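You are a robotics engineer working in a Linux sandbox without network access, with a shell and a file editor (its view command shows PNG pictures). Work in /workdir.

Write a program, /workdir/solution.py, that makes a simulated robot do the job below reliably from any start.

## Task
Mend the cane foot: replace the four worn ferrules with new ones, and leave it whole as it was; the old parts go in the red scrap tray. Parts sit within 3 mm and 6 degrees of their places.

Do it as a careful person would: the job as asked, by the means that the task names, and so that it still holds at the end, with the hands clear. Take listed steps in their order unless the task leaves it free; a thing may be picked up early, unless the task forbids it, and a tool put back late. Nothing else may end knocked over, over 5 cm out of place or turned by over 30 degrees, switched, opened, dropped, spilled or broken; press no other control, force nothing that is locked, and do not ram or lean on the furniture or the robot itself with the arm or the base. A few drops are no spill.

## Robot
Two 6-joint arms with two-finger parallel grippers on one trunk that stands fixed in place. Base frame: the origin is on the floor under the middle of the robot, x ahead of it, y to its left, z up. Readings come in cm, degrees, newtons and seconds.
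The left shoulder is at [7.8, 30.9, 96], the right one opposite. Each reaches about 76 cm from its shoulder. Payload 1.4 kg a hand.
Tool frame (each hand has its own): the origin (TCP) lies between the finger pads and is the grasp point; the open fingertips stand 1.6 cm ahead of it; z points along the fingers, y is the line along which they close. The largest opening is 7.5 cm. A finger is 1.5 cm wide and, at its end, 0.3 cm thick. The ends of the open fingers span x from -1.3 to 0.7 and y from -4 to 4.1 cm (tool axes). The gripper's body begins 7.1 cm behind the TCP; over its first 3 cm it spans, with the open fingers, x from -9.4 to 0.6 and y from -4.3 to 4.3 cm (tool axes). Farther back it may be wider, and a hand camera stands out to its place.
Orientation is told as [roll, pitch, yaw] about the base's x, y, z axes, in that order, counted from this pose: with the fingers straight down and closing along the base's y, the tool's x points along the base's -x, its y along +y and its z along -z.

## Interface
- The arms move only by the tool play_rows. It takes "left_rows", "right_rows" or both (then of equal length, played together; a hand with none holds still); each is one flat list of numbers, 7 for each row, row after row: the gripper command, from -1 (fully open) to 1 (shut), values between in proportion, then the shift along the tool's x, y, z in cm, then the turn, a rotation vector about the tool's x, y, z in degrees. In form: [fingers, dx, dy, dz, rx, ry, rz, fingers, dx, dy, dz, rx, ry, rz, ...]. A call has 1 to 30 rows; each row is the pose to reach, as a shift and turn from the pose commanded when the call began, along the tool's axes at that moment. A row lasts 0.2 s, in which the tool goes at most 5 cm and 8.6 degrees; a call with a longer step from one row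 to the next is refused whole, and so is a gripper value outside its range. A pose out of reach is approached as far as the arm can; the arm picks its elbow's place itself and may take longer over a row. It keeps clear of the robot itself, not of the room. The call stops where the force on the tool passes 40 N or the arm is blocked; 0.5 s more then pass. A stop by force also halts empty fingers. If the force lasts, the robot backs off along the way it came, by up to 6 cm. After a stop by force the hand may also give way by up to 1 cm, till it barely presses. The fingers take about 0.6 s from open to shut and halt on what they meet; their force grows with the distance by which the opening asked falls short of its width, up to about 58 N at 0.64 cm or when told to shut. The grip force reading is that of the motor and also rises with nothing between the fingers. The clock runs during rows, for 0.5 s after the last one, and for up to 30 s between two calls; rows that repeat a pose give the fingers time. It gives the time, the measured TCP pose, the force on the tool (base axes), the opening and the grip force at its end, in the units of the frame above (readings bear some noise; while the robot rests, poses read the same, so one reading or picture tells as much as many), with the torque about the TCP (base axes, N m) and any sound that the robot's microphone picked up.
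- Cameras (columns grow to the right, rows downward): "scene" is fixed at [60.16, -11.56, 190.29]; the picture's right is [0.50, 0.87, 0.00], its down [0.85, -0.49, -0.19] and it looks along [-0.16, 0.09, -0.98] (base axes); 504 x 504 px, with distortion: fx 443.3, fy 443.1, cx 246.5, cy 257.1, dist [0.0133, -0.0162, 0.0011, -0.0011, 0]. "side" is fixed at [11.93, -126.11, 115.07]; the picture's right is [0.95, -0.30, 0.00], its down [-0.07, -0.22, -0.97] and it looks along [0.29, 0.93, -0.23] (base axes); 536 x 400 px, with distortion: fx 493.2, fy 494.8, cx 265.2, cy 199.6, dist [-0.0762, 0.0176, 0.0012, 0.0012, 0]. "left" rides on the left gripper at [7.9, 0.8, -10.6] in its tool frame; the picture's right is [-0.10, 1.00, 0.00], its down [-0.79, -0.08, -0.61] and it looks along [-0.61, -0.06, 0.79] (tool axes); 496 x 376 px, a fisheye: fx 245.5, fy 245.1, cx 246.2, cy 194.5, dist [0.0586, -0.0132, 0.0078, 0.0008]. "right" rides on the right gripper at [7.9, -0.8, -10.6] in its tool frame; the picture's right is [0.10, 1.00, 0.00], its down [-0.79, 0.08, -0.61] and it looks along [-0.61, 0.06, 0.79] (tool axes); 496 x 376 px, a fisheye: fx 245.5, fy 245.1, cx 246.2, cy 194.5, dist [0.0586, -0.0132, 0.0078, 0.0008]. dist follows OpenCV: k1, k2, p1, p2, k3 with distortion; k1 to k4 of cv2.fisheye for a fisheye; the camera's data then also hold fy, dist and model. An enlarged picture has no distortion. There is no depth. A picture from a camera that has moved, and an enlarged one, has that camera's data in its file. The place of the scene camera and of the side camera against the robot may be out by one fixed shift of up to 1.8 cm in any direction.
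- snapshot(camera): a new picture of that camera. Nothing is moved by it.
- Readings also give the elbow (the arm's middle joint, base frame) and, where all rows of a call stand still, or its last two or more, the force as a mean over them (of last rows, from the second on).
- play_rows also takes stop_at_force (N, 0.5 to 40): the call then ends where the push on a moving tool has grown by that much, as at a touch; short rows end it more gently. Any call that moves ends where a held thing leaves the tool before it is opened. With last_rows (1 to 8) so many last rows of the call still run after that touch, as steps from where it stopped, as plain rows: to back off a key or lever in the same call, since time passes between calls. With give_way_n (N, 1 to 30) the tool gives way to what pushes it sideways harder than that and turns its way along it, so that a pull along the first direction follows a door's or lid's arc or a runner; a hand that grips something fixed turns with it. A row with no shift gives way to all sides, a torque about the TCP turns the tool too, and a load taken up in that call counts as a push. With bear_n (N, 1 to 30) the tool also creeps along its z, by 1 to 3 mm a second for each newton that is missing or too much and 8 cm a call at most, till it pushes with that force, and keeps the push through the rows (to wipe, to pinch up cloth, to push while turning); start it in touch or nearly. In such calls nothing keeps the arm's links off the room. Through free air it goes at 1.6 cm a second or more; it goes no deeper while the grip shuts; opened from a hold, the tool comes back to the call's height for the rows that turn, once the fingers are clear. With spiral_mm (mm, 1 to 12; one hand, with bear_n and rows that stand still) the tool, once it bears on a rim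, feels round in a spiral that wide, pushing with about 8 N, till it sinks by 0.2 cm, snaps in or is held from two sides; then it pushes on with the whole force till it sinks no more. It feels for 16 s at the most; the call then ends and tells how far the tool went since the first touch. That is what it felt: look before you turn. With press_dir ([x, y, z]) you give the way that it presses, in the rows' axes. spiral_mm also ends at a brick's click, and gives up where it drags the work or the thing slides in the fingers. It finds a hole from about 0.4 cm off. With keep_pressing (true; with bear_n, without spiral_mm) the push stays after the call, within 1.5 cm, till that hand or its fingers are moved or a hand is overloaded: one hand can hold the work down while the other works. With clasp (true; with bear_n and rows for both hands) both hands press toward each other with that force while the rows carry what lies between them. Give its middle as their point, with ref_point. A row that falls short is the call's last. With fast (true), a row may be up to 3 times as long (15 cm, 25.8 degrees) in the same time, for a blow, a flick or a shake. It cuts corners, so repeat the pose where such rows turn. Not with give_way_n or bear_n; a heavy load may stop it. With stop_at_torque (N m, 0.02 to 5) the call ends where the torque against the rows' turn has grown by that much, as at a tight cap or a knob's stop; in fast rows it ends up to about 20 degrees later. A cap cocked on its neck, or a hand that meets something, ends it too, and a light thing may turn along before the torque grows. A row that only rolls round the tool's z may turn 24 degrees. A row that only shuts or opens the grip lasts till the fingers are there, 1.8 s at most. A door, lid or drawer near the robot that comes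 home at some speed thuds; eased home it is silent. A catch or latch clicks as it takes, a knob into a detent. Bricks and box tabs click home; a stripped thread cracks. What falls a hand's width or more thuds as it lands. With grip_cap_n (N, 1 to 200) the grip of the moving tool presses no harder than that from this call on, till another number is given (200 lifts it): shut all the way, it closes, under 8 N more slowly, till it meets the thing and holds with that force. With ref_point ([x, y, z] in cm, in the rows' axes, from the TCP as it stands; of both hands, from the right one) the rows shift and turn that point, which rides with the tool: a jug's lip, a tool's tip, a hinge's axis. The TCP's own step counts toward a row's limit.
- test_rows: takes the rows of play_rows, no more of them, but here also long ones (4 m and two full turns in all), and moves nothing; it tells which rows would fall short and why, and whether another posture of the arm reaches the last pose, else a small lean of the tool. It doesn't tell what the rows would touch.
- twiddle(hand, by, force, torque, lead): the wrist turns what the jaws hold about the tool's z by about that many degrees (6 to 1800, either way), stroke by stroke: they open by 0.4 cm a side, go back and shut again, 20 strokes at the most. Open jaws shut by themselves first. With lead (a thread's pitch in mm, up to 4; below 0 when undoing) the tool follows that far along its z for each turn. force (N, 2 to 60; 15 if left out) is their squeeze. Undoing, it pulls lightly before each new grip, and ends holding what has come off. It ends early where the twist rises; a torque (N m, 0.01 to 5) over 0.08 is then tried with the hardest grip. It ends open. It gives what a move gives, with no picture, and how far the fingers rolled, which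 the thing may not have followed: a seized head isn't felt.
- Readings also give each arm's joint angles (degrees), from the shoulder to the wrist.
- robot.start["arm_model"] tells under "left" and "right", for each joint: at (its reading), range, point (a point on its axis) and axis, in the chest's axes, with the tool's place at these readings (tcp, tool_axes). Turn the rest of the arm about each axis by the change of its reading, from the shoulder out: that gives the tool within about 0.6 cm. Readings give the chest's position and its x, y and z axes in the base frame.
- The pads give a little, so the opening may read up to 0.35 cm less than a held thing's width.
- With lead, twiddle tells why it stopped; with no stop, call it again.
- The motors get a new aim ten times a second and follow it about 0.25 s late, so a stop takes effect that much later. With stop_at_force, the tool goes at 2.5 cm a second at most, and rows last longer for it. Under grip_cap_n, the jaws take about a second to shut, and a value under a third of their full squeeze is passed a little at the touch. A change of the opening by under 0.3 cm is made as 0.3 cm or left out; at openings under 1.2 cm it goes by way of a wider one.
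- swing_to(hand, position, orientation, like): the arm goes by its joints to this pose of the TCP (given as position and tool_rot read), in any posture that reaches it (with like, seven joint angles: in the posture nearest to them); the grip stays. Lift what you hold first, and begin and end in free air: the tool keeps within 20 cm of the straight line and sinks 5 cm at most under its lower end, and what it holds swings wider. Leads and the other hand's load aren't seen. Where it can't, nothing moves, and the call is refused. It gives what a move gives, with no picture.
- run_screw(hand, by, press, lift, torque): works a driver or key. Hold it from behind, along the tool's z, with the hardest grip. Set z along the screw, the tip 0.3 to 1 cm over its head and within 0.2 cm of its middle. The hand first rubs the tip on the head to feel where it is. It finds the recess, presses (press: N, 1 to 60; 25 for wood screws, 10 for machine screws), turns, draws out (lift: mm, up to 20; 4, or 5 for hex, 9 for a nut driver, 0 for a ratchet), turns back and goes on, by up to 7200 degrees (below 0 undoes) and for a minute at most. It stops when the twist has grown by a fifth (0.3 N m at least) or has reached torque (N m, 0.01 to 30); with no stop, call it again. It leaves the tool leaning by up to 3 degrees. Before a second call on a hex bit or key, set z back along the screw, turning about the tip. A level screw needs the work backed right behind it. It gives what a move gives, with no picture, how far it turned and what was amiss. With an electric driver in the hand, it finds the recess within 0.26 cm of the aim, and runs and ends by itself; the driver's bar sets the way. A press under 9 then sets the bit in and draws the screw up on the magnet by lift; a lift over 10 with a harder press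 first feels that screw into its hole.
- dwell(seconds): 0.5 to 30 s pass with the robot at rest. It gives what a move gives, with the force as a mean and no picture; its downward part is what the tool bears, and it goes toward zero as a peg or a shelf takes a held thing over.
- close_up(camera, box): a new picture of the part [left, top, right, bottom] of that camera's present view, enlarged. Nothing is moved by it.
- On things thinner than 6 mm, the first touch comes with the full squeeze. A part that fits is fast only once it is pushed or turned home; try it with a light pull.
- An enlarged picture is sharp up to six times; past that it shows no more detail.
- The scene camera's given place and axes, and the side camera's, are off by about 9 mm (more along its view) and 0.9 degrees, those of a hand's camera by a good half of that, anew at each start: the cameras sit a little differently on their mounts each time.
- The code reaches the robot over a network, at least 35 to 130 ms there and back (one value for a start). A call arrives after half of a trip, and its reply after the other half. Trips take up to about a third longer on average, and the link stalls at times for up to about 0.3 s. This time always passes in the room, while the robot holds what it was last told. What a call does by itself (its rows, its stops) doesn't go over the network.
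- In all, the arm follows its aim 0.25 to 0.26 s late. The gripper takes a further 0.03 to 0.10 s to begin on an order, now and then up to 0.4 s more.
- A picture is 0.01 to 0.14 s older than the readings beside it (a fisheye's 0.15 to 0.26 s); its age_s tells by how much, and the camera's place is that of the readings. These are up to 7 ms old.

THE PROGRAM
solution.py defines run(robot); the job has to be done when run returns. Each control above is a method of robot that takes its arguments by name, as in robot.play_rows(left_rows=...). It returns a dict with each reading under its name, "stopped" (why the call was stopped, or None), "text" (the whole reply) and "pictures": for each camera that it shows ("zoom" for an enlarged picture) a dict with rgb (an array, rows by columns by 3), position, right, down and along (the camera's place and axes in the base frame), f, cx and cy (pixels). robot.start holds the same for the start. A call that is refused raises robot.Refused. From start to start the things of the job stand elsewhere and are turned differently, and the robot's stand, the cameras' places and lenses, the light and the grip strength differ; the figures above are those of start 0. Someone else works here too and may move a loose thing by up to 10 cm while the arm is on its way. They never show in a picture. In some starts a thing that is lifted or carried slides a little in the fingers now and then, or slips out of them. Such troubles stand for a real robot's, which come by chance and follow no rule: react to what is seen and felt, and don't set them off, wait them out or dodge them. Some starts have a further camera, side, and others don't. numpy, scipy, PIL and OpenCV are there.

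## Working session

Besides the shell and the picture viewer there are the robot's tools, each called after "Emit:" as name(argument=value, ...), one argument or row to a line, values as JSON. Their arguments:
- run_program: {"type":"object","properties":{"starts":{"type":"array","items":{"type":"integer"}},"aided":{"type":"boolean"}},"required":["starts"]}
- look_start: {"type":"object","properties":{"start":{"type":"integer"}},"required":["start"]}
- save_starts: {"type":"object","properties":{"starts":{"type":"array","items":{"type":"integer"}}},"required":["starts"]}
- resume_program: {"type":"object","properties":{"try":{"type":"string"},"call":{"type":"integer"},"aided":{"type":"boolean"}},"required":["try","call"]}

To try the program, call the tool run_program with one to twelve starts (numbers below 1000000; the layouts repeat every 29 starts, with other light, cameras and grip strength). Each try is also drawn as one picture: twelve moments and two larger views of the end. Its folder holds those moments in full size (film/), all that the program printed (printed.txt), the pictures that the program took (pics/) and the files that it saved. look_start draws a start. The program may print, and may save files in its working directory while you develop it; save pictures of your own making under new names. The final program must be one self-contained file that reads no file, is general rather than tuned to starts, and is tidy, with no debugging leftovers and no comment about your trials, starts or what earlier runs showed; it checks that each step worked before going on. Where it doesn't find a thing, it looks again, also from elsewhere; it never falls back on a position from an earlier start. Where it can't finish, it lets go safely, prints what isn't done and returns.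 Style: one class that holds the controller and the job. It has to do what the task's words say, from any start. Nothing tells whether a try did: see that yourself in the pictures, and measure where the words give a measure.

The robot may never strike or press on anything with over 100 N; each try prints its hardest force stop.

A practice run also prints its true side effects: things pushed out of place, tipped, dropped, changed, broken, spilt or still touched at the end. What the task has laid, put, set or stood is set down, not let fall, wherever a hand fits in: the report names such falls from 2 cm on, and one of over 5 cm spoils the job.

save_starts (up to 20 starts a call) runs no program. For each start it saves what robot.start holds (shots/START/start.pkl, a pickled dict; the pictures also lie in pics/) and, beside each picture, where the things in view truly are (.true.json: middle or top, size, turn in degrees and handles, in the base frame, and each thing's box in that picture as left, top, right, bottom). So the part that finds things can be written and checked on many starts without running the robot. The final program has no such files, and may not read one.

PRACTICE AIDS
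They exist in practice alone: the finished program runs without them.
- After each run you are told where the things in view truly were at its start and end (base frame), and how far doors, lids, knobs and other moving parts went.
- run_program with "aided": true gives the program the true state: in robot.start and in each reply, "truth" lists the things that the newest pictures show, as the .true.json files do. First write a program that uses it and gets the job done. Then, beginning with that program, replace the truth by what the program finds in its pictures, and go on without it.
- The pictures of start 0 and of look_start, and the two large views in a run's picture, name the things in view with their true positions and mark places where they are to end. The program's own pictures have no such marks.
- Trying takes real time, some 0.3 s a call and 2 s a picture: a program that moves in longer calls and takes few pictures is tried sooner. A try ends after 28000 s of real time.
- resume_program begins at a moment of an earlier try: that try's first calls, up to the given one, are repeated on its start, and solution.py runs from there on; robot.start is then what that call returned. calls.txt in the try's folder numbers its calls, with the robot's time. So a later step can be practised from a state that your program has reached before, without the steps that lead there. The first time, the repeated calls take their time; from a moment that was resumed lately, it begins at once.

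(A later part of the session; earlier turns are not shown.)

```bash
        self.follow(arm, [stretch[1:] for stretch in stretches])

    def hover(self, arm, pos, rot, height=HOVER, without=()):
        """Brings the tool over a pose, with the other arm out of the way."""
        for other in self.arms:
            if other is not arm and not other.parked:
                self.park(other)
        self.travel(arm, inverse(arm, pos + height * UP, rot)[0], without)

    def park(self, arm, wanted=None):
        """Draws an arm in, where it hides the least of the wanted places from the scene camera."""
        view = self.views["scene"]
        pixels = project(view, np.dstack([PLAN_XY, np.full(PLAN_XY.shape[:2], self.table)])[::6, ::6])
        wanted = self.work_area() if wanted is None else wanted
        outward = np.sign(arm.base[1] - self.chest[1])
        postures = [np.r_[outward * rad(bearing), TUCKED] for bearing in (30, 45, 15, 0, -20, -40)]
        costs = [np.sum(sample(arm_shadow(view, arm, joints), pixels) * wanted[::6, ::6]) + 3 * k
                 for k, joints in enumerate(postures)]
        goal = postures[int(np.argmin(costs))]
        if np.abs(goal - arm.joints).max() > rad(5):
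            self.travel(arm, goal)
        arm.parked = True

    # ------------------------------------------------------------ looking

    def look(self, camera, point=None, radius=None):
        """A view in the base frame; with a point, an enlarged one of the ball around it."""
        arm = next((arm for arm in self.arms if arm.name == camera), None)
        if point is None:
            view = view_of(self.robot.snapshot(camera=camera)["pictures"][camera])
        else:
            wide = self.views[camera] if arm is None else arm.lens
            if arm is not None:
                pos, rot = self.pose(arm)
                point = (point - pos) @ rot
            size = np.array(wide.rgb.shape[1::-1])
            half = np.clip(wide.f[0] * radius / np.linalg.norm(point - wide.pos), size[0] / 12, size.min() / 2 - 1)
            middle = np.clip(project(wide, point), half, size - half)
            box = [int(edge) for edge in np.r_[middle - half, middle + half]]
            view = view_of(self.robot.close_up(camera=camera, box=box)["pictures"]["zoom"])
        view.camera = camera
        if arm is None:
            view.pos = view.pos + self.scene_shift
            for each in self.arms:
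                view.hidden = np.maximum(view.hidden, arm_shadow(view, each, each.joints))
            if point is None:
                self.views[camera] = view
            return view
        rot = view.rot @ arm.mount[1].T
        pos = view.pos - rot @ arm.mount[0]
        view.pos, view.rot, view.tool = pos + rot @ arm.lens.pos, rot @ arm.lens.rot, (pos, rot)
        finger = np.vstack([FINGER_EDGE, FINGER_ROOT]) + [0, self.width(arm) / 2, 0]
        for corners in (finger, finger * [1, -1, 1], np.c_[tuple(grid([-9.4, 0.7], [-6, 6], [-7, -10]))]):
            cover_hull(view, pos + corners @ rot.T)
        return view

    def work_area(self):
        near = np.min([np.linalg.norm(PLAN_XY - arm.base[:2], axis=2) for arm in self.arms], axis=0) < 72
        return (near & (self.paper < 0)) * np.where(self.tabletop > 0, 1.0, 0.3 * (self.tabletop > -25))

    def scene_views(self):
        """Pictures of the scene camera, the arms each time uncovering what they hid before."""
        wanted = self.work_area()
        for _ in range(3):
            for arm in self.arms:
                self.park(arm, wanted)
            view = self.look("scene")
            yield view
            wanted = wanted * np.where(plan_of(view, self.table, view.hidden) > 0.5, 5, 0.2)

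    def hand_views(self):
        """Pictures of the hand cameras from above the table."""
        for arm in self.arms:
            for bearing in rad([-40, 0, 40]):
                pos, rot = arm.base + 36 * heading(bearing) + (self.table + 26) * UP, tool_rotation(bearing, 0.1)
                if plan_value(self.tabletop, pos[None])[0] > -15:
                    self.hover(arm, pos, rot, 0)
                    yield self.look(arm.name)

    def find_cane(self):
        for view in self.scene_views():
            tops, _ = guess_cane(view, self.table + FOOT_HEIGHT)
            zoom = self.look("scene", tops.mean(axis=0), 14)
            fits = [fit_outline(zoom, FERRULE_OUTLINE, top - 2 * UP, [np.eye(3)], [0.4, 0.4, 0.3], 0.005, "grey", tries=2)
                    for top in tops]
            good = np.array([fit.score for fit in fits]) > 0.4
            if good.sum() >= 3:
                break
        else:
            raise RuntimeError("the cane foot is not to be seen")
        seen = on_level(zoom, project(zoom, [fit.pos + 1.5 * UP for fit in fits]), tops[0, 2] - 0.5)[good] @ [1, 1j, 0]
        stretch, middle = np.polyfit(LEG_PLACES[good] @ [1, 1j, 0], seen, 1)
        middle = zoom.pos + ([middle.real, middle.imag, tops[0, 2] - 0.5] - zoom.pos) / abs(stretch)
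        self.table = middle[2] + 0.5 - FOOT_HEIGHT
        self.cane = Record(pos=np.r_[middle[:2], self.table], rot=turn(np.angle(stretch) * UP))
        self.fitter = min(self.arms, key=lambda arm: np.linalg.norm(arm.base - self.cane.pos))
        self.legs = [Record(pos=self.cane.pos + self.cane.rot @ place + (FOOT_HEIGHT - 2) * UP, state="worn", seat=None)
                     for place in LEG_PLACES]
        self.legs.sort(key=lambda leg: np.linalg.norm(leg.pos - self.fitter.base))
        self.tabletop, self.paper = table_regions(view, self.table)

    def register(self):
        """Finds how far the scene camera is off, by looking at a ferrule from close by."""
        leg = self.legs[0]
        pos, rot, _ = self.leg_grasp(leg)
        expected = leg.pos
        for height, spread in ((9.0, 1.8), (HOVER, 0.8)):
            self.hover(self.fitter, pos + expected - leg.pos, rot, height, [leg])
            seen = self.sight_on_leg(expected, spread, "grey")
            if seen.score < 0.4:
                raise RuntimeError("the hand camera doesn't see the ferrule that the scene camera shows")
            expected = seen.pos
        shift = expected - leg.pos
        self.scene_shift, self.table = self.scene_shift + shift, self.table + shift[2]
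        for thing in (self.cane, self.views["scene"], *self.legs):
            thing.pos = thing.pos + shift
        leg.seat = leg.pos
        self.map_table(self.views["scene"])

    def map_table(self, view):
        self.tabletop, self.paper = table_regions(view, self.table)
        self.board = find_board(view, self.table)
        red = (redness(plan_of(view, self.table + 2)) > 0.25) & (self.tabletop > -5)
        middle = peaks(cv2.blur(red.astype(np.float32), (45, 45)), 1, 1)[0]
        tray = fit_tray(view, self.table, middle, 2.5, rad(np.arange(0, 180, 3)))
        if tray.share > 0.4:
            self.tray = tray

    def survey(self):
        """Finds the tray and all ferrules that are not on a leg or in a hand."""
        count = 4 + sum((leg.state != "worn") - (leg.state in ("loose", "done")) for leg in self.legs)
        count -= sum(arm.hold is not None for arm in self.arms)
        found = []
        for k, view in enumerate(chain(self.scene_views(), self.hand_views())):
            if k == 0 or (self.tray is None and view.camera == "scene"):
                self.map_table(view)
            self.add_ferrules(view, found, count)
            if len(found) >= count and self.tray is not None:
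                break
        self.loose, self.survey_due = found, False

    def add_ferrules(self, view, found, count):
        """Takes a closer look at each spot that may be a loose ferrule."""
        spots = rubber_spots(plan_of(view, self.table + 1.5)) * (self.work_area() > 0)
        spots *= plan_of(view, self.table + 1.5, view.hidden) < 0.5
        zoom = None
        for x, y, strength in peaks(spots, 24, 2.5):
            spot = np.array([x, y, self.table + 1.5])
            if len(found) >= count or strength < 0.22:
                break
            if self.on_cane(view, spot) or any(np.linalg.norm((spot - other.pos)[:2]) < 2.2 for other in found):
                continue
            if zoom is None or not in_picture(zoom, project(zoom, spot + 3.5 * heading(np.arange(6)))).all():
                zoom = self.look(view.camera, spot, 9)
            fit = fit_outline(zoom, FERRULE_OUTLINE, spot, ANY_WAY, [0.5, 0.5, 0.4], rad([6, 6, 8]), "grey", tries=4)
            if fit.score > 0.5 and all(np.linalg.norm((fit.pos - other.pos)[:2]) > 2.2 for other in found):
                found.append(Record(pos=self.at_rest(zoom, fit), axis=fit.axis, worn=looks_worn(zoom, fit), misses=0))

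    def on_cane(self, view, spot):
        """Whether what shows at this spot is a part of the cane foot or its clamp."""
        ray = np.linspace(spot, spot + (view.pos - spot) * FOOT_HEIGHT / (view.pos - spot)[2], 12)
        return any(distance_to(part, ray).min() < 0 for part in self.cane_blocks())

    def at_rest(self, view, ferrule):
        """The place on a ferrule's line of sight at which it rests on the table or the peg board."""
        ends = ferrule.pos + np.outer([-1.6, 1.6], ferrule.axis)
        inside = np.abs((ends - self.board.pos) @ turn(self.board.yaw * UP))[:, :2].max(axis=1) < BOARD_HALF - 0.4
        height = self.table + resting_height(ferrule.axis) + BOARD_HEIGHT * inside.all()
        return on_level(view, project(view, ferrule.pos), height)

    def sight_on_leg(self, pos, spread, shade):
        view = self.look(self.fitter.name, pos, 2.8 + 2 * spread)
        return fit_outline(view, FERRULE_OUTLINE, pos, [np.eye(3)], spread, rad([2.5, 2.5, 0.01]), shade)

    # ------------------------------------------------------------ what is in the way

    def cane_blocks(self, without=()):
        blocks = [block(self.cane.pos + 2 * UP, [6.2, 6.2, 2.2], self.cane.rot)]
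        for leg in self.legs:
            bend = np.r_[leg.pos[:2], self.table + 5.6]
            blocks.append(bar(self.cane.pos + 4.6 * UP, bend, 1.0))
            if not any(leg is other for other in without):
                blocks.append(bar(bend + 2 * UP, leg.pos + UP, 1.7))
        return blocks

    def room(self, without=()):
        """Everything that a hand has to keep clear of, but for the things it is after."""
        blocks = [block(self.chest + [3, 0, -7], [11, 38, 3]), bar(self.chest - 60 * UP, self.chest + 70 * UP, 8)]
        if self.cane:
            blocks += self.cane_blocks(without)
        if self.tray:
            rot = turn(self.tray.yaw * UP)
            for side in ([1, 0], [-1, 0], [0, 1], [0, -1]):
                middle = self.tray.pos + rot @ np.r_[side * TRAY_HALF, TRAY_HEIGHT / 2]
                blocks.append(block(middle, np.r_[np.abs(side[::-1]) * TRAY_HALF, TRAY_HEIGHT / 2], rot))
        if self.board:
            rot = turn(self.board.yaw * UP)
            blocks.append(block(self.board.pos, [BOARD_HALF, BOARD_HALF, BOARD_HEIGHT], rot, soft=True))
            blocks += [block(self.board.pos + rot @ peg, [0, 0, 2.1], rounding=0.8, soft=True) for peg in PEG_PLACES]
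        blocks += [bar(other.pos - 0.8 * other.axis, other.pos + other.axis, 1.6, soft=True)
                   for other in self.loose if not any(other is thing for thing in without)]
        return Record(table=self.table, paper=self.paper, blocks=blocks)

    # ------------------------------------------------------------ taking the worn ferrules off

    def leg_grasp(self, leg):
        """The tool's pose and hold for a ferrule on a leg: nearly upright, where the arm is stiffest along the leg."""
        slopes = rad(np.arange(0, 46, 3))
        holds = [hold_across(slope, pinch=np.array([-0.4, 0, 0.2])) for slope in slopes]
        costs, pos, rot = best_poses(self.room([leg]), self.fitter, holds, leg.pos[None], UP[None], rises=(0, 3, 6))
        best = int(np.argmin(costs[:, 0] + 12 * (slopes - rad(12)) ** 2))
        if not np.isfinite(costs[best, 0]):
            raise RuntimeError("a leg is out of reach")
        return pos[best, 0], rot[best, 0], holds[best]

    def take_hold(self, arm, hold, seen, rot):
        """Goes down round a ferrule that the hand camera has just seen, and shuts the fingers on it."""
        pos = seen.pos - rot @ hold.pos
        arm.opening = hold.width + 1.6
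        self.move(arm, pos, rot, pace=0.5)
        if np.linalg.norm(self.pose(arm)[0] - pos) > 0.3:
            self.move(arm, pos, rot, touch=True)
        self.grip(arm, 0)
        if not hold.width - 1.3 < self.width(arm) < hold.width + 0.3:
            raise RuntimeError(f"the {arm.name} hand shut on {self.width(arm):.1f} cm, which is no ferrule")

    def pull_off(self, leg):
        arm = self.fitter
        pos, rot, hold = self.leg_grasp(leg)
        arm.opening = FULL_OPENING
        self.hover(arm, pos, rot, without=[leg])
        seen = self.sight_on_leg(leg.pos, 0.8, "grey")
        if seen.score < 0.4:
            raise RuntimeError("a worn ferrule is not to be seen on its leg")
        leg.seat = seen.pos
        self.take_hold(arm, hold, seen, turn_between(UP, seen.axis) @ rot)
        start, rot = self.pose(arm)
        for _ in range(3):
            self.move(arm, start + 6 * UP, rot, pace=0.2, touch=True)
            if self.pose(arm)[0][2] - start[2] > 4:
                break
        else:
            raise RuntimeError("a worn ferrule doesn't come off")
        leg.state, hold.worn = "bare", True
        arm.hold = hold

    def scrap(self, arm):
        """Sets the worn ferrule in the hand down on a free part of the tray's floor."""
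        if self.tray is None:
            raise RuntimeError("the scrap tray is not to be seen")
        for _ in range(4):
            pos, rot = self.tray_pose(arm)
            self.hover(arm, pos, rot, 6)
            view = self.look(arm.name)
            tray = fit_tray(view, self.table, self.tray.pos, 3.0, self.tray.yaw + rad(np.arange(-30, 31, 3)))
            spot = (pos + rot @ arm.hold.pos) * [1, 1, 0] + self.table * UP
            if tray.share < 0.15 or np.linalg.norm(tray.pos - self.tray.pos) > 2.5:
                raise RuntimeError("the scrap tray has been moved")
            around = project(view, spot + tray.pos - self.tray.pos + 1.5 * heading(np.arange(12) * np.pi / 6))
            taken = (sample(redness(view.rgb), around) < 0.1) & (sample(view.hidden, around) < 0.5)
            if taken.sum() < 7:
                return self.set_down(arm, pos, rot)
            self.loose.append(Record(pos=spot + 1.6 * UP, axis=UP, worn=True, misses=0))
        raise RuntimeError("no free place in the scrap tray")

    def tray_pose(self, arm):
        x, y, way, tilt = grid(np.linspace(-6.5, 6.5, 8), np.linspace(-4, 4, 5), rad(np.arange(-180, 180, 15)),
                               rad(np.arange(0, 61, 10)))
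        rot = tool_rotation(way, tilt)
        axes = rot @ arm.hold.axis
        places = self.tray.pos + np.c_[x, y, 0.4 + resting_height(axes)] @ turn(self.tray.yaw * UP).T
        pos = places - rot @ arm.hold.pos
        costs = pose_costs(self.room(), arm, pos, rot, arm.hold.width + 1.0, rises=(0, 3, 6))
        costs += np.linalg.norm(rot - self.pose(arm)[1], axis=(1, 2)) + 0.02 * np.linalg.norm(pos - self.pose(arm)[0], axis=1)
        for other in self.loose:
            costs += 2 * np.maximum(5 - np.linalg.norm(places - other.pos, axis=1), 0) ** 2
        best = int(np.argmin(costs))
        if not np.isfinite(costs[best]):
            raise RuntimeError("the scrap tray is out of reach")
        return pos[best], rot[best]

    def set_down(self, arm, pos, rot):
        hold = arm.hold
        self.move(arm, pos - 0.2 * UP, rot, pace=0.5, touch=True)
        self.check_hold(arm)
        self.grip(arm, hold.width + 1.0)
        arm.hold = None
        self.loose.append(Record(pos=pos + rot @ hold.pos, axis=rot @ hold.axis, worn=hold.worn, misses=0))
        self.lift(arm, 6)

    def check_hold(self, arm):
        if self.width(arm) < 1.5:
            raise RuntimeError(f"a ferrule has slipped out of the {arm.name} hand")

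    def in_tray(self, ferrule):
        return self.tray is not None and bool(
            np.all(np.abs((ferrule.pos - self.tray.pos) @ turn(self.tray.yaw * UP))[:2] < TRAY_HALF - 0.5))

    # ------------------------------------------------------------ bringing the new ferrules

    def fitting_poses(self, leg, holds):
        """For each hold: the cost and the tool's pose for putting a ferrule on a leg with both in side view."""
        room = self.room([leg])
        for other in self.legs:
            if other is not leg:
                in_line = leg.pos + 14 * unit(leg.pos - other.pos)
                room.blocks.append(bar(in_line - 3 * UP, in_line + 6 * UP, 1.0, soft=True))
        costs, pos, rot = best_poses(room, self.fitter, holds, leg.pos[None], UP[None], rises=(0, 3, 5.5))
        tilts = np.arcsin(-rot[:, 0, 2, 0])
        usable = np.array([abs(hold.axis[1]) < 0.3 and abs((hold.pos - PINCH) @ hold.axis + HEAD) < 1.1 for hold in holds])
        return np.where(usable & (tilts > rad(38)), costs[:, 0], np.inf), pos[:, 0], rot[:, 0]

    def way_stations(self, leg, ferrule):
        """Free places to lay a ferrule down, each with an axis and the cost of getting it from there onto the leg."""
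        room = self.room([ferrule])
        spots = np.dstack([PLAN_XY, np.full(PLAN_XY.shape[:2], self.table + 1.4)])[::10, ::10].reshape(-1, 3)
        space = np.min([distance_to(obstacle, spots) for obstacle in room.blocks]
                       + [plan_value(self.tabletop, spots), -plan_value(self.paper, spots)], axis=0)
        reach = np.linalg.norm((spots - self.fitter.base)[:, :2], axis=1)
        spot_costs = (0.15 * np.maximum(8 - space, 0) ** 2 + 0.03 * np.linalg.norm(spots - leg.pos, axis=1)
                      + 0.03 * np.min([np.linalg.norm(spots - origin, axis=1) for origin in self.origins(ferrule)], axis=0))
        spot_costs[(space < 4) | (reach > 54)] = np.inf
        chosen = [k for k in np.argsort(spot_costs)[:45] if np.isfinite(spot_costs[k])]
        fit_costs = self.fitting_poses(leg, HOLDS)[0]
        ready = np.flatnonzero(np.isfinite(fit_costs))
        if not chosen or not len(ready):
            raise RuntimeError("no room to lay a ferrule down")
        spot, way = grid(chosen, rad(np.arange(0, 360, 20)))
        axes = ferrule_axis(way, rad(82))
        onward = best_poses(room, self.fitter, [HOLDS[k] for k in ready], spots[spot], axes, rises=(0, HOVER))[0]
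        onward = np.min(onward + fit_costs[ready, None], axis=0) + spot_costs[spot]
        good = [k for k in np.argsort(onward)[:60] if np.isfinite(onward[k])]
        # Failing those, any way down at a roomy place makes the next pick easy.
        easy = spot_costs + 0.05 * np.maximum(np.abs(reach - 38) - 6, 0) ** 2
        any_spot, any_way, tilt = grid(np.argsort(easy)[:4], rad(np.arange(0, 360, 30)), rad([82, 100, 115]))
        axes = np.vstack([axes[good], ferrule_axis(any_way, tilt)])
        places = np.c_[spots[np.r_[spot[good], any_spot], :2], self.table + resting_height(axes)]
        return places, axes, np.r_[onward[good], 8 + easy[any_spot] + 4 * (tilt - rad(82))]

    def origins(self, ferrule):
        return [ferrule.pos] if ferrule else [self.pose(arm)[0] for arm in self.arms if arm.hold]

    def plan_pick(self, ferrule, leg):
        """The arm, hold and tool rotation for a loose ferrule that make the rest of its way the easiest."""
        room, options, stations = self.room([ferrule]), [], None
        for arm in sorted(self.arms, key=lambda arm: arm is not self.fitter):
            costs, _, rot = best_poses(room, arm, HOLDS, ferrule.pos[None], ferrule.axis[None])
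            costs = costs[:, 0] + [hold.cost for hold in HOLDS]
            possible = np.flatnonzero(costs < costs.min() + 6)
            if not len(possible):
                continue
            holds = [HOLDS[k] for k in possible]
            if ferrule.worn:
                onward = np.full(len(holds), 0.0 if arm is self.fitter else 9.0)
            else:
                stations = stations or self.way_stations(leg, ferrule)
                onward = best_poses(room, arm, holds, *stations[:2], rises=(0, HOVER))[0]
                onward = 2 + np.min(onward + stations[2], axis=1)
                if arm is self.fitter:
                    onward = np.minimum(onward, self.fitting_poses(leg, holds)[0])
            options += [(costs[k] + rest, arm, HOLDS[k], rot[k, 0]) for k, rest in zip(possible, onward)]
        if not any(np.isfinite(option[0]) for option in options):
            raise RuntimeError("no way to pick up a ferrule")
        return min(options, key=lambda option: option[0])[1:]

    def fetch(self, ferrule, leg):
        ferrule.misses += 1
        for _ in range(3):
            arm, hold, rot = self.plan_pick(ferrule, leg)
            arm.opening = FULL_OPENING
            self.hover(arm, ferrule.pos - rot @ hold.pos, rot, without=[ferrule])
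            view = self.look(arm.name, ferrule.pos, 5.5)
            shade = "grey" if ferrule.worn else "black"
            seen = fit_outline(view, FERRULE_OUTLINE, ferrule.pos, frame_along(np.array([ferrule.axis, -ferrule.axis])),
                               [1.0, 1.0, 0.7], rad([7, 7, 10]), shade, tries=4)
            if seen.score < 0.6:
                seen = max(seen, fit_outline(view, FERRULE_OUTLINE, ferrule.pos, ANY_WAY, [1.2, 1.2, 0.7], rad([6, 6, 8]),
                                             shade, tries=4), key=lambda fit: fit.score)
            if seen.score < 0.45:
                raise RuntimeError("a ferrule is no longer where it lay")
            if np.linalg.norm(seen.pos - ferrule.pos) < 2.5 and angle_between(seen.axis, ferrule.axis) < rad(14):
                self.take_hold(arm, hold, seen, turn_between(ferrule.axis, seen.axis) @ rot)
                arm.hold = Record(**vars(hold), worn=ferrule.worn)
                self.loose = [other for other in self.loose if other is not ferrule]
                return self.lift(arm)
            ferrule.axis, ferrule.pos = seen.axis, seen.pos
            ferrule.pos[2] = np.clip(seen.pos[2] - resting_height(seen.axis) - self.table, 0, BOARD_HEIGHT)
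            ferrule.pos[2] += self.table + resting_height(seen.axis)
        raise RuntimeError("a ferrule doesn't look the same twice")

    def lay_down(self, arm, leg):
        places, axes, onward = self.way_stations(leg, None)
        costs, pos, rot = best_poses(self.room(), arm, [arm.hold], places, axes)
        best = int(np.argmin(costs[0] + onward))
        if not np.isfinite(costs[0, best]):
            raise RuntimeError("no way to lay a ferrule down")
        self.hover(arm, pos[0, best], rot[0, best], 3)
        self.set_down(arm, pos[0, best], rot[0, best])
        self.survey_due = abs(axes[best, 2] - np.cos(rad(82))) > 0.1

    # ------------------------------------------------------------ putting the new ferrules on

    def sight_pair(self, leg_top, spread):
        """The ferrule in the fitter's hand and the leg's top, both from one picture. Updates the hold."""
        arm, hold = self.fitter, self.fitter.hold
        pos, rot = self.pose(arm)
        middle = pos + rot @ hold.pos
        ends = np.array([middle + 1.5 * UP, leg_top - 2.2 * UP])
        view = self.look(arm.name, ends.mean(axis=0), np.linalg.norm(ends[0] - ends[1]) / 2 + spread)
        pos, rot = view.tool
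        held = fit_outline(view, FERRULE_OUTLINE, pos + rot @ hold.pos, [frame_along(rot @ hold.axis)],
                           [0.35, 0.1, 0.35], rad([1, 5, 1]), "black", frame=rot)
        if held.score < 0.35:
            raise RuntimeError("the ferrule in the hand is not to be seen")
        hold.pos, hold.axis = (held.pos - pos) @ rot, held.axis @ rot
        cover_hull(view, held.pos + np.vstack([r * heading(np.arange(12) * np.pi / 6) + s * UP
                                               for r, s in ((1.3, -2.05), (1.7, 2))]) @ held.rot.T)
        rod = fit_outline(view, ROD_OUTLINE, leg_top, [np.eye(3)], spread, rad([2.5, 2.5, 0.01]), "other")
        if rod.score < 0.35:
            raise RuntimeError("the bare leg is not to be seen")
        return held, rod

    def put_on(self, leg, pos, rot):
        """Lines the ferrule's mouth up with the leg by sight, slides it on and lets go."""
        arm = self.fitter
        top = leg.seat + (SOCKET_DEPTH - 2) * UP
        self.hover(arm, pos + leg.seat - leg.pos, rot, SOCKET_DEPTH + 2.3, [leg])
        spread = 0.7
        for attempt in range(9):
            held, rod = self.sight_pair(top, spread)
            top, spread = rod.pos, 0.25
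            offset = held.pos - 2 * held.axis - rod.pos
            gap = offset @ rod.axis
            aside = np.linalg.norm(offset - gap * rod.axis)
            if gap < -0.8 and aside < 0.45:
                break
            pos, rot = self.pose(arm)
            if 0 < gap < 1.0 and aside < 0.09 + 0.01 * attempt and angle_between(held.axis, rod.axis) < rad(3):
                self.move(arm, pos - (gap + 1.8) * UP, pace=0.2, touch=True)
                continue
            if gap < 0.1:
                self.move(arm, pos + (1.0 - gap) * UP, touch=True)
            rot = turn_between(held.axis, rod.axis) @ rot
            self.sink_to(arm, rod.pos + 2.5 * rod.axis - rot @ arm.hold.pos, rot)
        else:
            raise RuntimeError("a ferrule doesn't go onto its leg")
        self.grip(arm, 5.0)
        arm.hold, leg.state = None, "loose"
        self.lift(arm, 4)

    def sink_to(self, arm, pos, rot):
        """Comes to a pose from above, every joint always from the same side, so that it then sinks straight on."""
        goal, above = inverse(arm, np.array([pos, pos + UP]), np.array([rot, rot]))[0]
        side = np.where(np.abs(above - goal) > rad(0.1), np.sign(above - goal), 1)
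        back = goal + side * np.maximum(np.abs(above - goal), rad(0.6))
        self.follow(arm, [[back], [goal]], pace=0.3)

    def press_home(self, leg):
        """Takes the ferrule anew from above, pushes it home, and checks that it holds and sits as the old one did."""
        arm = self.fitter
        pos, rot, hold = self.leg_grasp(leg)
        arm.opening = FULL_OPENING
        self.hover(arm, pos, rot, without=[leg])
        seen = self.sight_on_leg(leg.seat + 0.5 * UP, [0.4, 0.4, 0.7], "black")
        if seen.score < 0.4:
            leg.state = "bare"
            raise RuntimeError("a new ferrule hasn't stayed on its leg")
        self.take_hold(arm, hold, seen, turn_between(UP, seen.axis) @ rot)
        pos, rot = self.pose(arm)
        seat = pos + min(leg.seat[2] - seen.pos[2], 0) * UP
        for depth in np.arange(1.0, 6, 0.6):
            if not self.move(arm, seat - depth * UP, rot, pace=0.3, touch=True):
                break
            if self.reading[arm.name + "_force"][2] > 32:
                break
        home = self.pose(arm)[0]
        self.move(arm, home + 0.8 * UP, rot, pace=0.4, touch=True)
        fast = self.pose(arm)[0][2] - home[2] < 0.5
        self.move(arm, home, rot, touch=True)
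        self.grip(arm, 5.0)
        arm.opening = FULL_OPENING
        self.move(arm, self.leg_grasp(leg)[0] + HOVER * UP, self.leg_grasp(leg)[1], pace=0.6)
        seen = self.sight_on_leg(leg.seat, 0.4, "black")
        if fast and seen.score > 0.4 and seen.pos[2] - leg.seat[2] < 0.3:
            leg.state = "done"

    # ------------------------------------------------------------ the job

    def step(self):
        """Does the next thing that is due. Tells whether there was one."""
        def leg_that_is(state):
            return next((leg for leg in self.legs if leg.state == state), None)

        holder = next((arm for arm in self.arms if arm.hold), None)
        strays = [ferrule for ferrule in self.loose if ferrule.worn and not self.in_tray(ferrule)]
        spares = [ferrule for ferrule in self.loose if not ferrule.worn]
        leg = leg_that_is("bare")
        if not any(leg.seat is not None for leg in self.legs):
            self.find_cane()
            self.register()
        elif self.survey_due:
            self.survey()
        elif holder and holder.hold.worn:
            self.scrap(holder)
            self.survey_due = not leg_that_is("worn")
        elif holder:
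            cost, pos, rot = (part[0] for part in self.fitting_poses(leg, [holder.hold]))
            if holder is self.fitter and np.isfinite(cost):
                self.put_on(leg, pos, rot)
            else:
                self.lay_down(holder, leg)
        elif strays:
            self.fetch(strays[0], None)
        elif leg_that_is("worn"):
            self.pull_off(leg_that_is("worn"))
        elif leg_that_is("loose"):
            self.press_home(leg_that_is("loose"))
        elif leg and spares:
            self.fetch(min(spares, key=lambda spare: np.linalg.norm(spare.pos - self.cane.pos) + 50 * spare.misses), leg)
        else:
            return False
        return True

    def recover(self):
        """After a step has gone wrong: frees the hands that hold nothing loose, and has the table looked over."""
        for arm in self.arms:
            if arm.hold and self.width(arm) < 1.5:
                arm.hold = None
            if not arm.hold and arm.opening < 3:
                self.grip(arm, 5.0)
            pos, _ = self.pose(arm)
            if pos[2] < self.table + FOOT_HEIGHT + 4 and not arm.parked:
                self.move(arm, pos + 4 * UP, touch=True)
        self.survey_due = True

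    def run(self):
        mishaps = 0
        for _ in range(90):
            try:
                if not self.step():
                    break
            except RuntimeError as mishap:
                print("Trying again, since", mishap)
                mishaps += 1
                self.recover()
                if mishaps > 10:
                    break
        for arm in self.arms:
            self.park(arm)
        print([leg.state for leg in self.legs])


def run(robot):
    CaneMender(robot).run()
E
sed -i 's/^from types import SimpleNamespace as Record/from itertools import chain\nfrom types import SimpleNamespace as Record/' src/a_geom.py
sed -i 's/\bchain = /spots = /; s/shoulder=chain\[0\], links=np.abs(np.diff(chain))/shoulder=spots[0], links=np.abs(np.diff(spots))/; s/chain\.real/spots.real/; s/chain\.imag/spots.imag/' src/b_arm.py; grep -n "spots\|chain" src/b_arm.py
```

```text
27:    spots = [(p - points[0]) @ ahead + 1j * p[2] for p in (*points[1:4], wrist)]
28:    arm = Record(base=points[0] * [1, 1, 0], shoulder=spots[0], links=np.abs(np.diff(spots)),
40:    spots = arm.shoulder + np.concatenate([0 * steps[..., :1], np.cumsum(steps, axis=-1)], axis=-1)
41:    return arm.base + spots.real[..., None] * heading(joints[..., :1]) + spots.imag[..., None] * UP
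```

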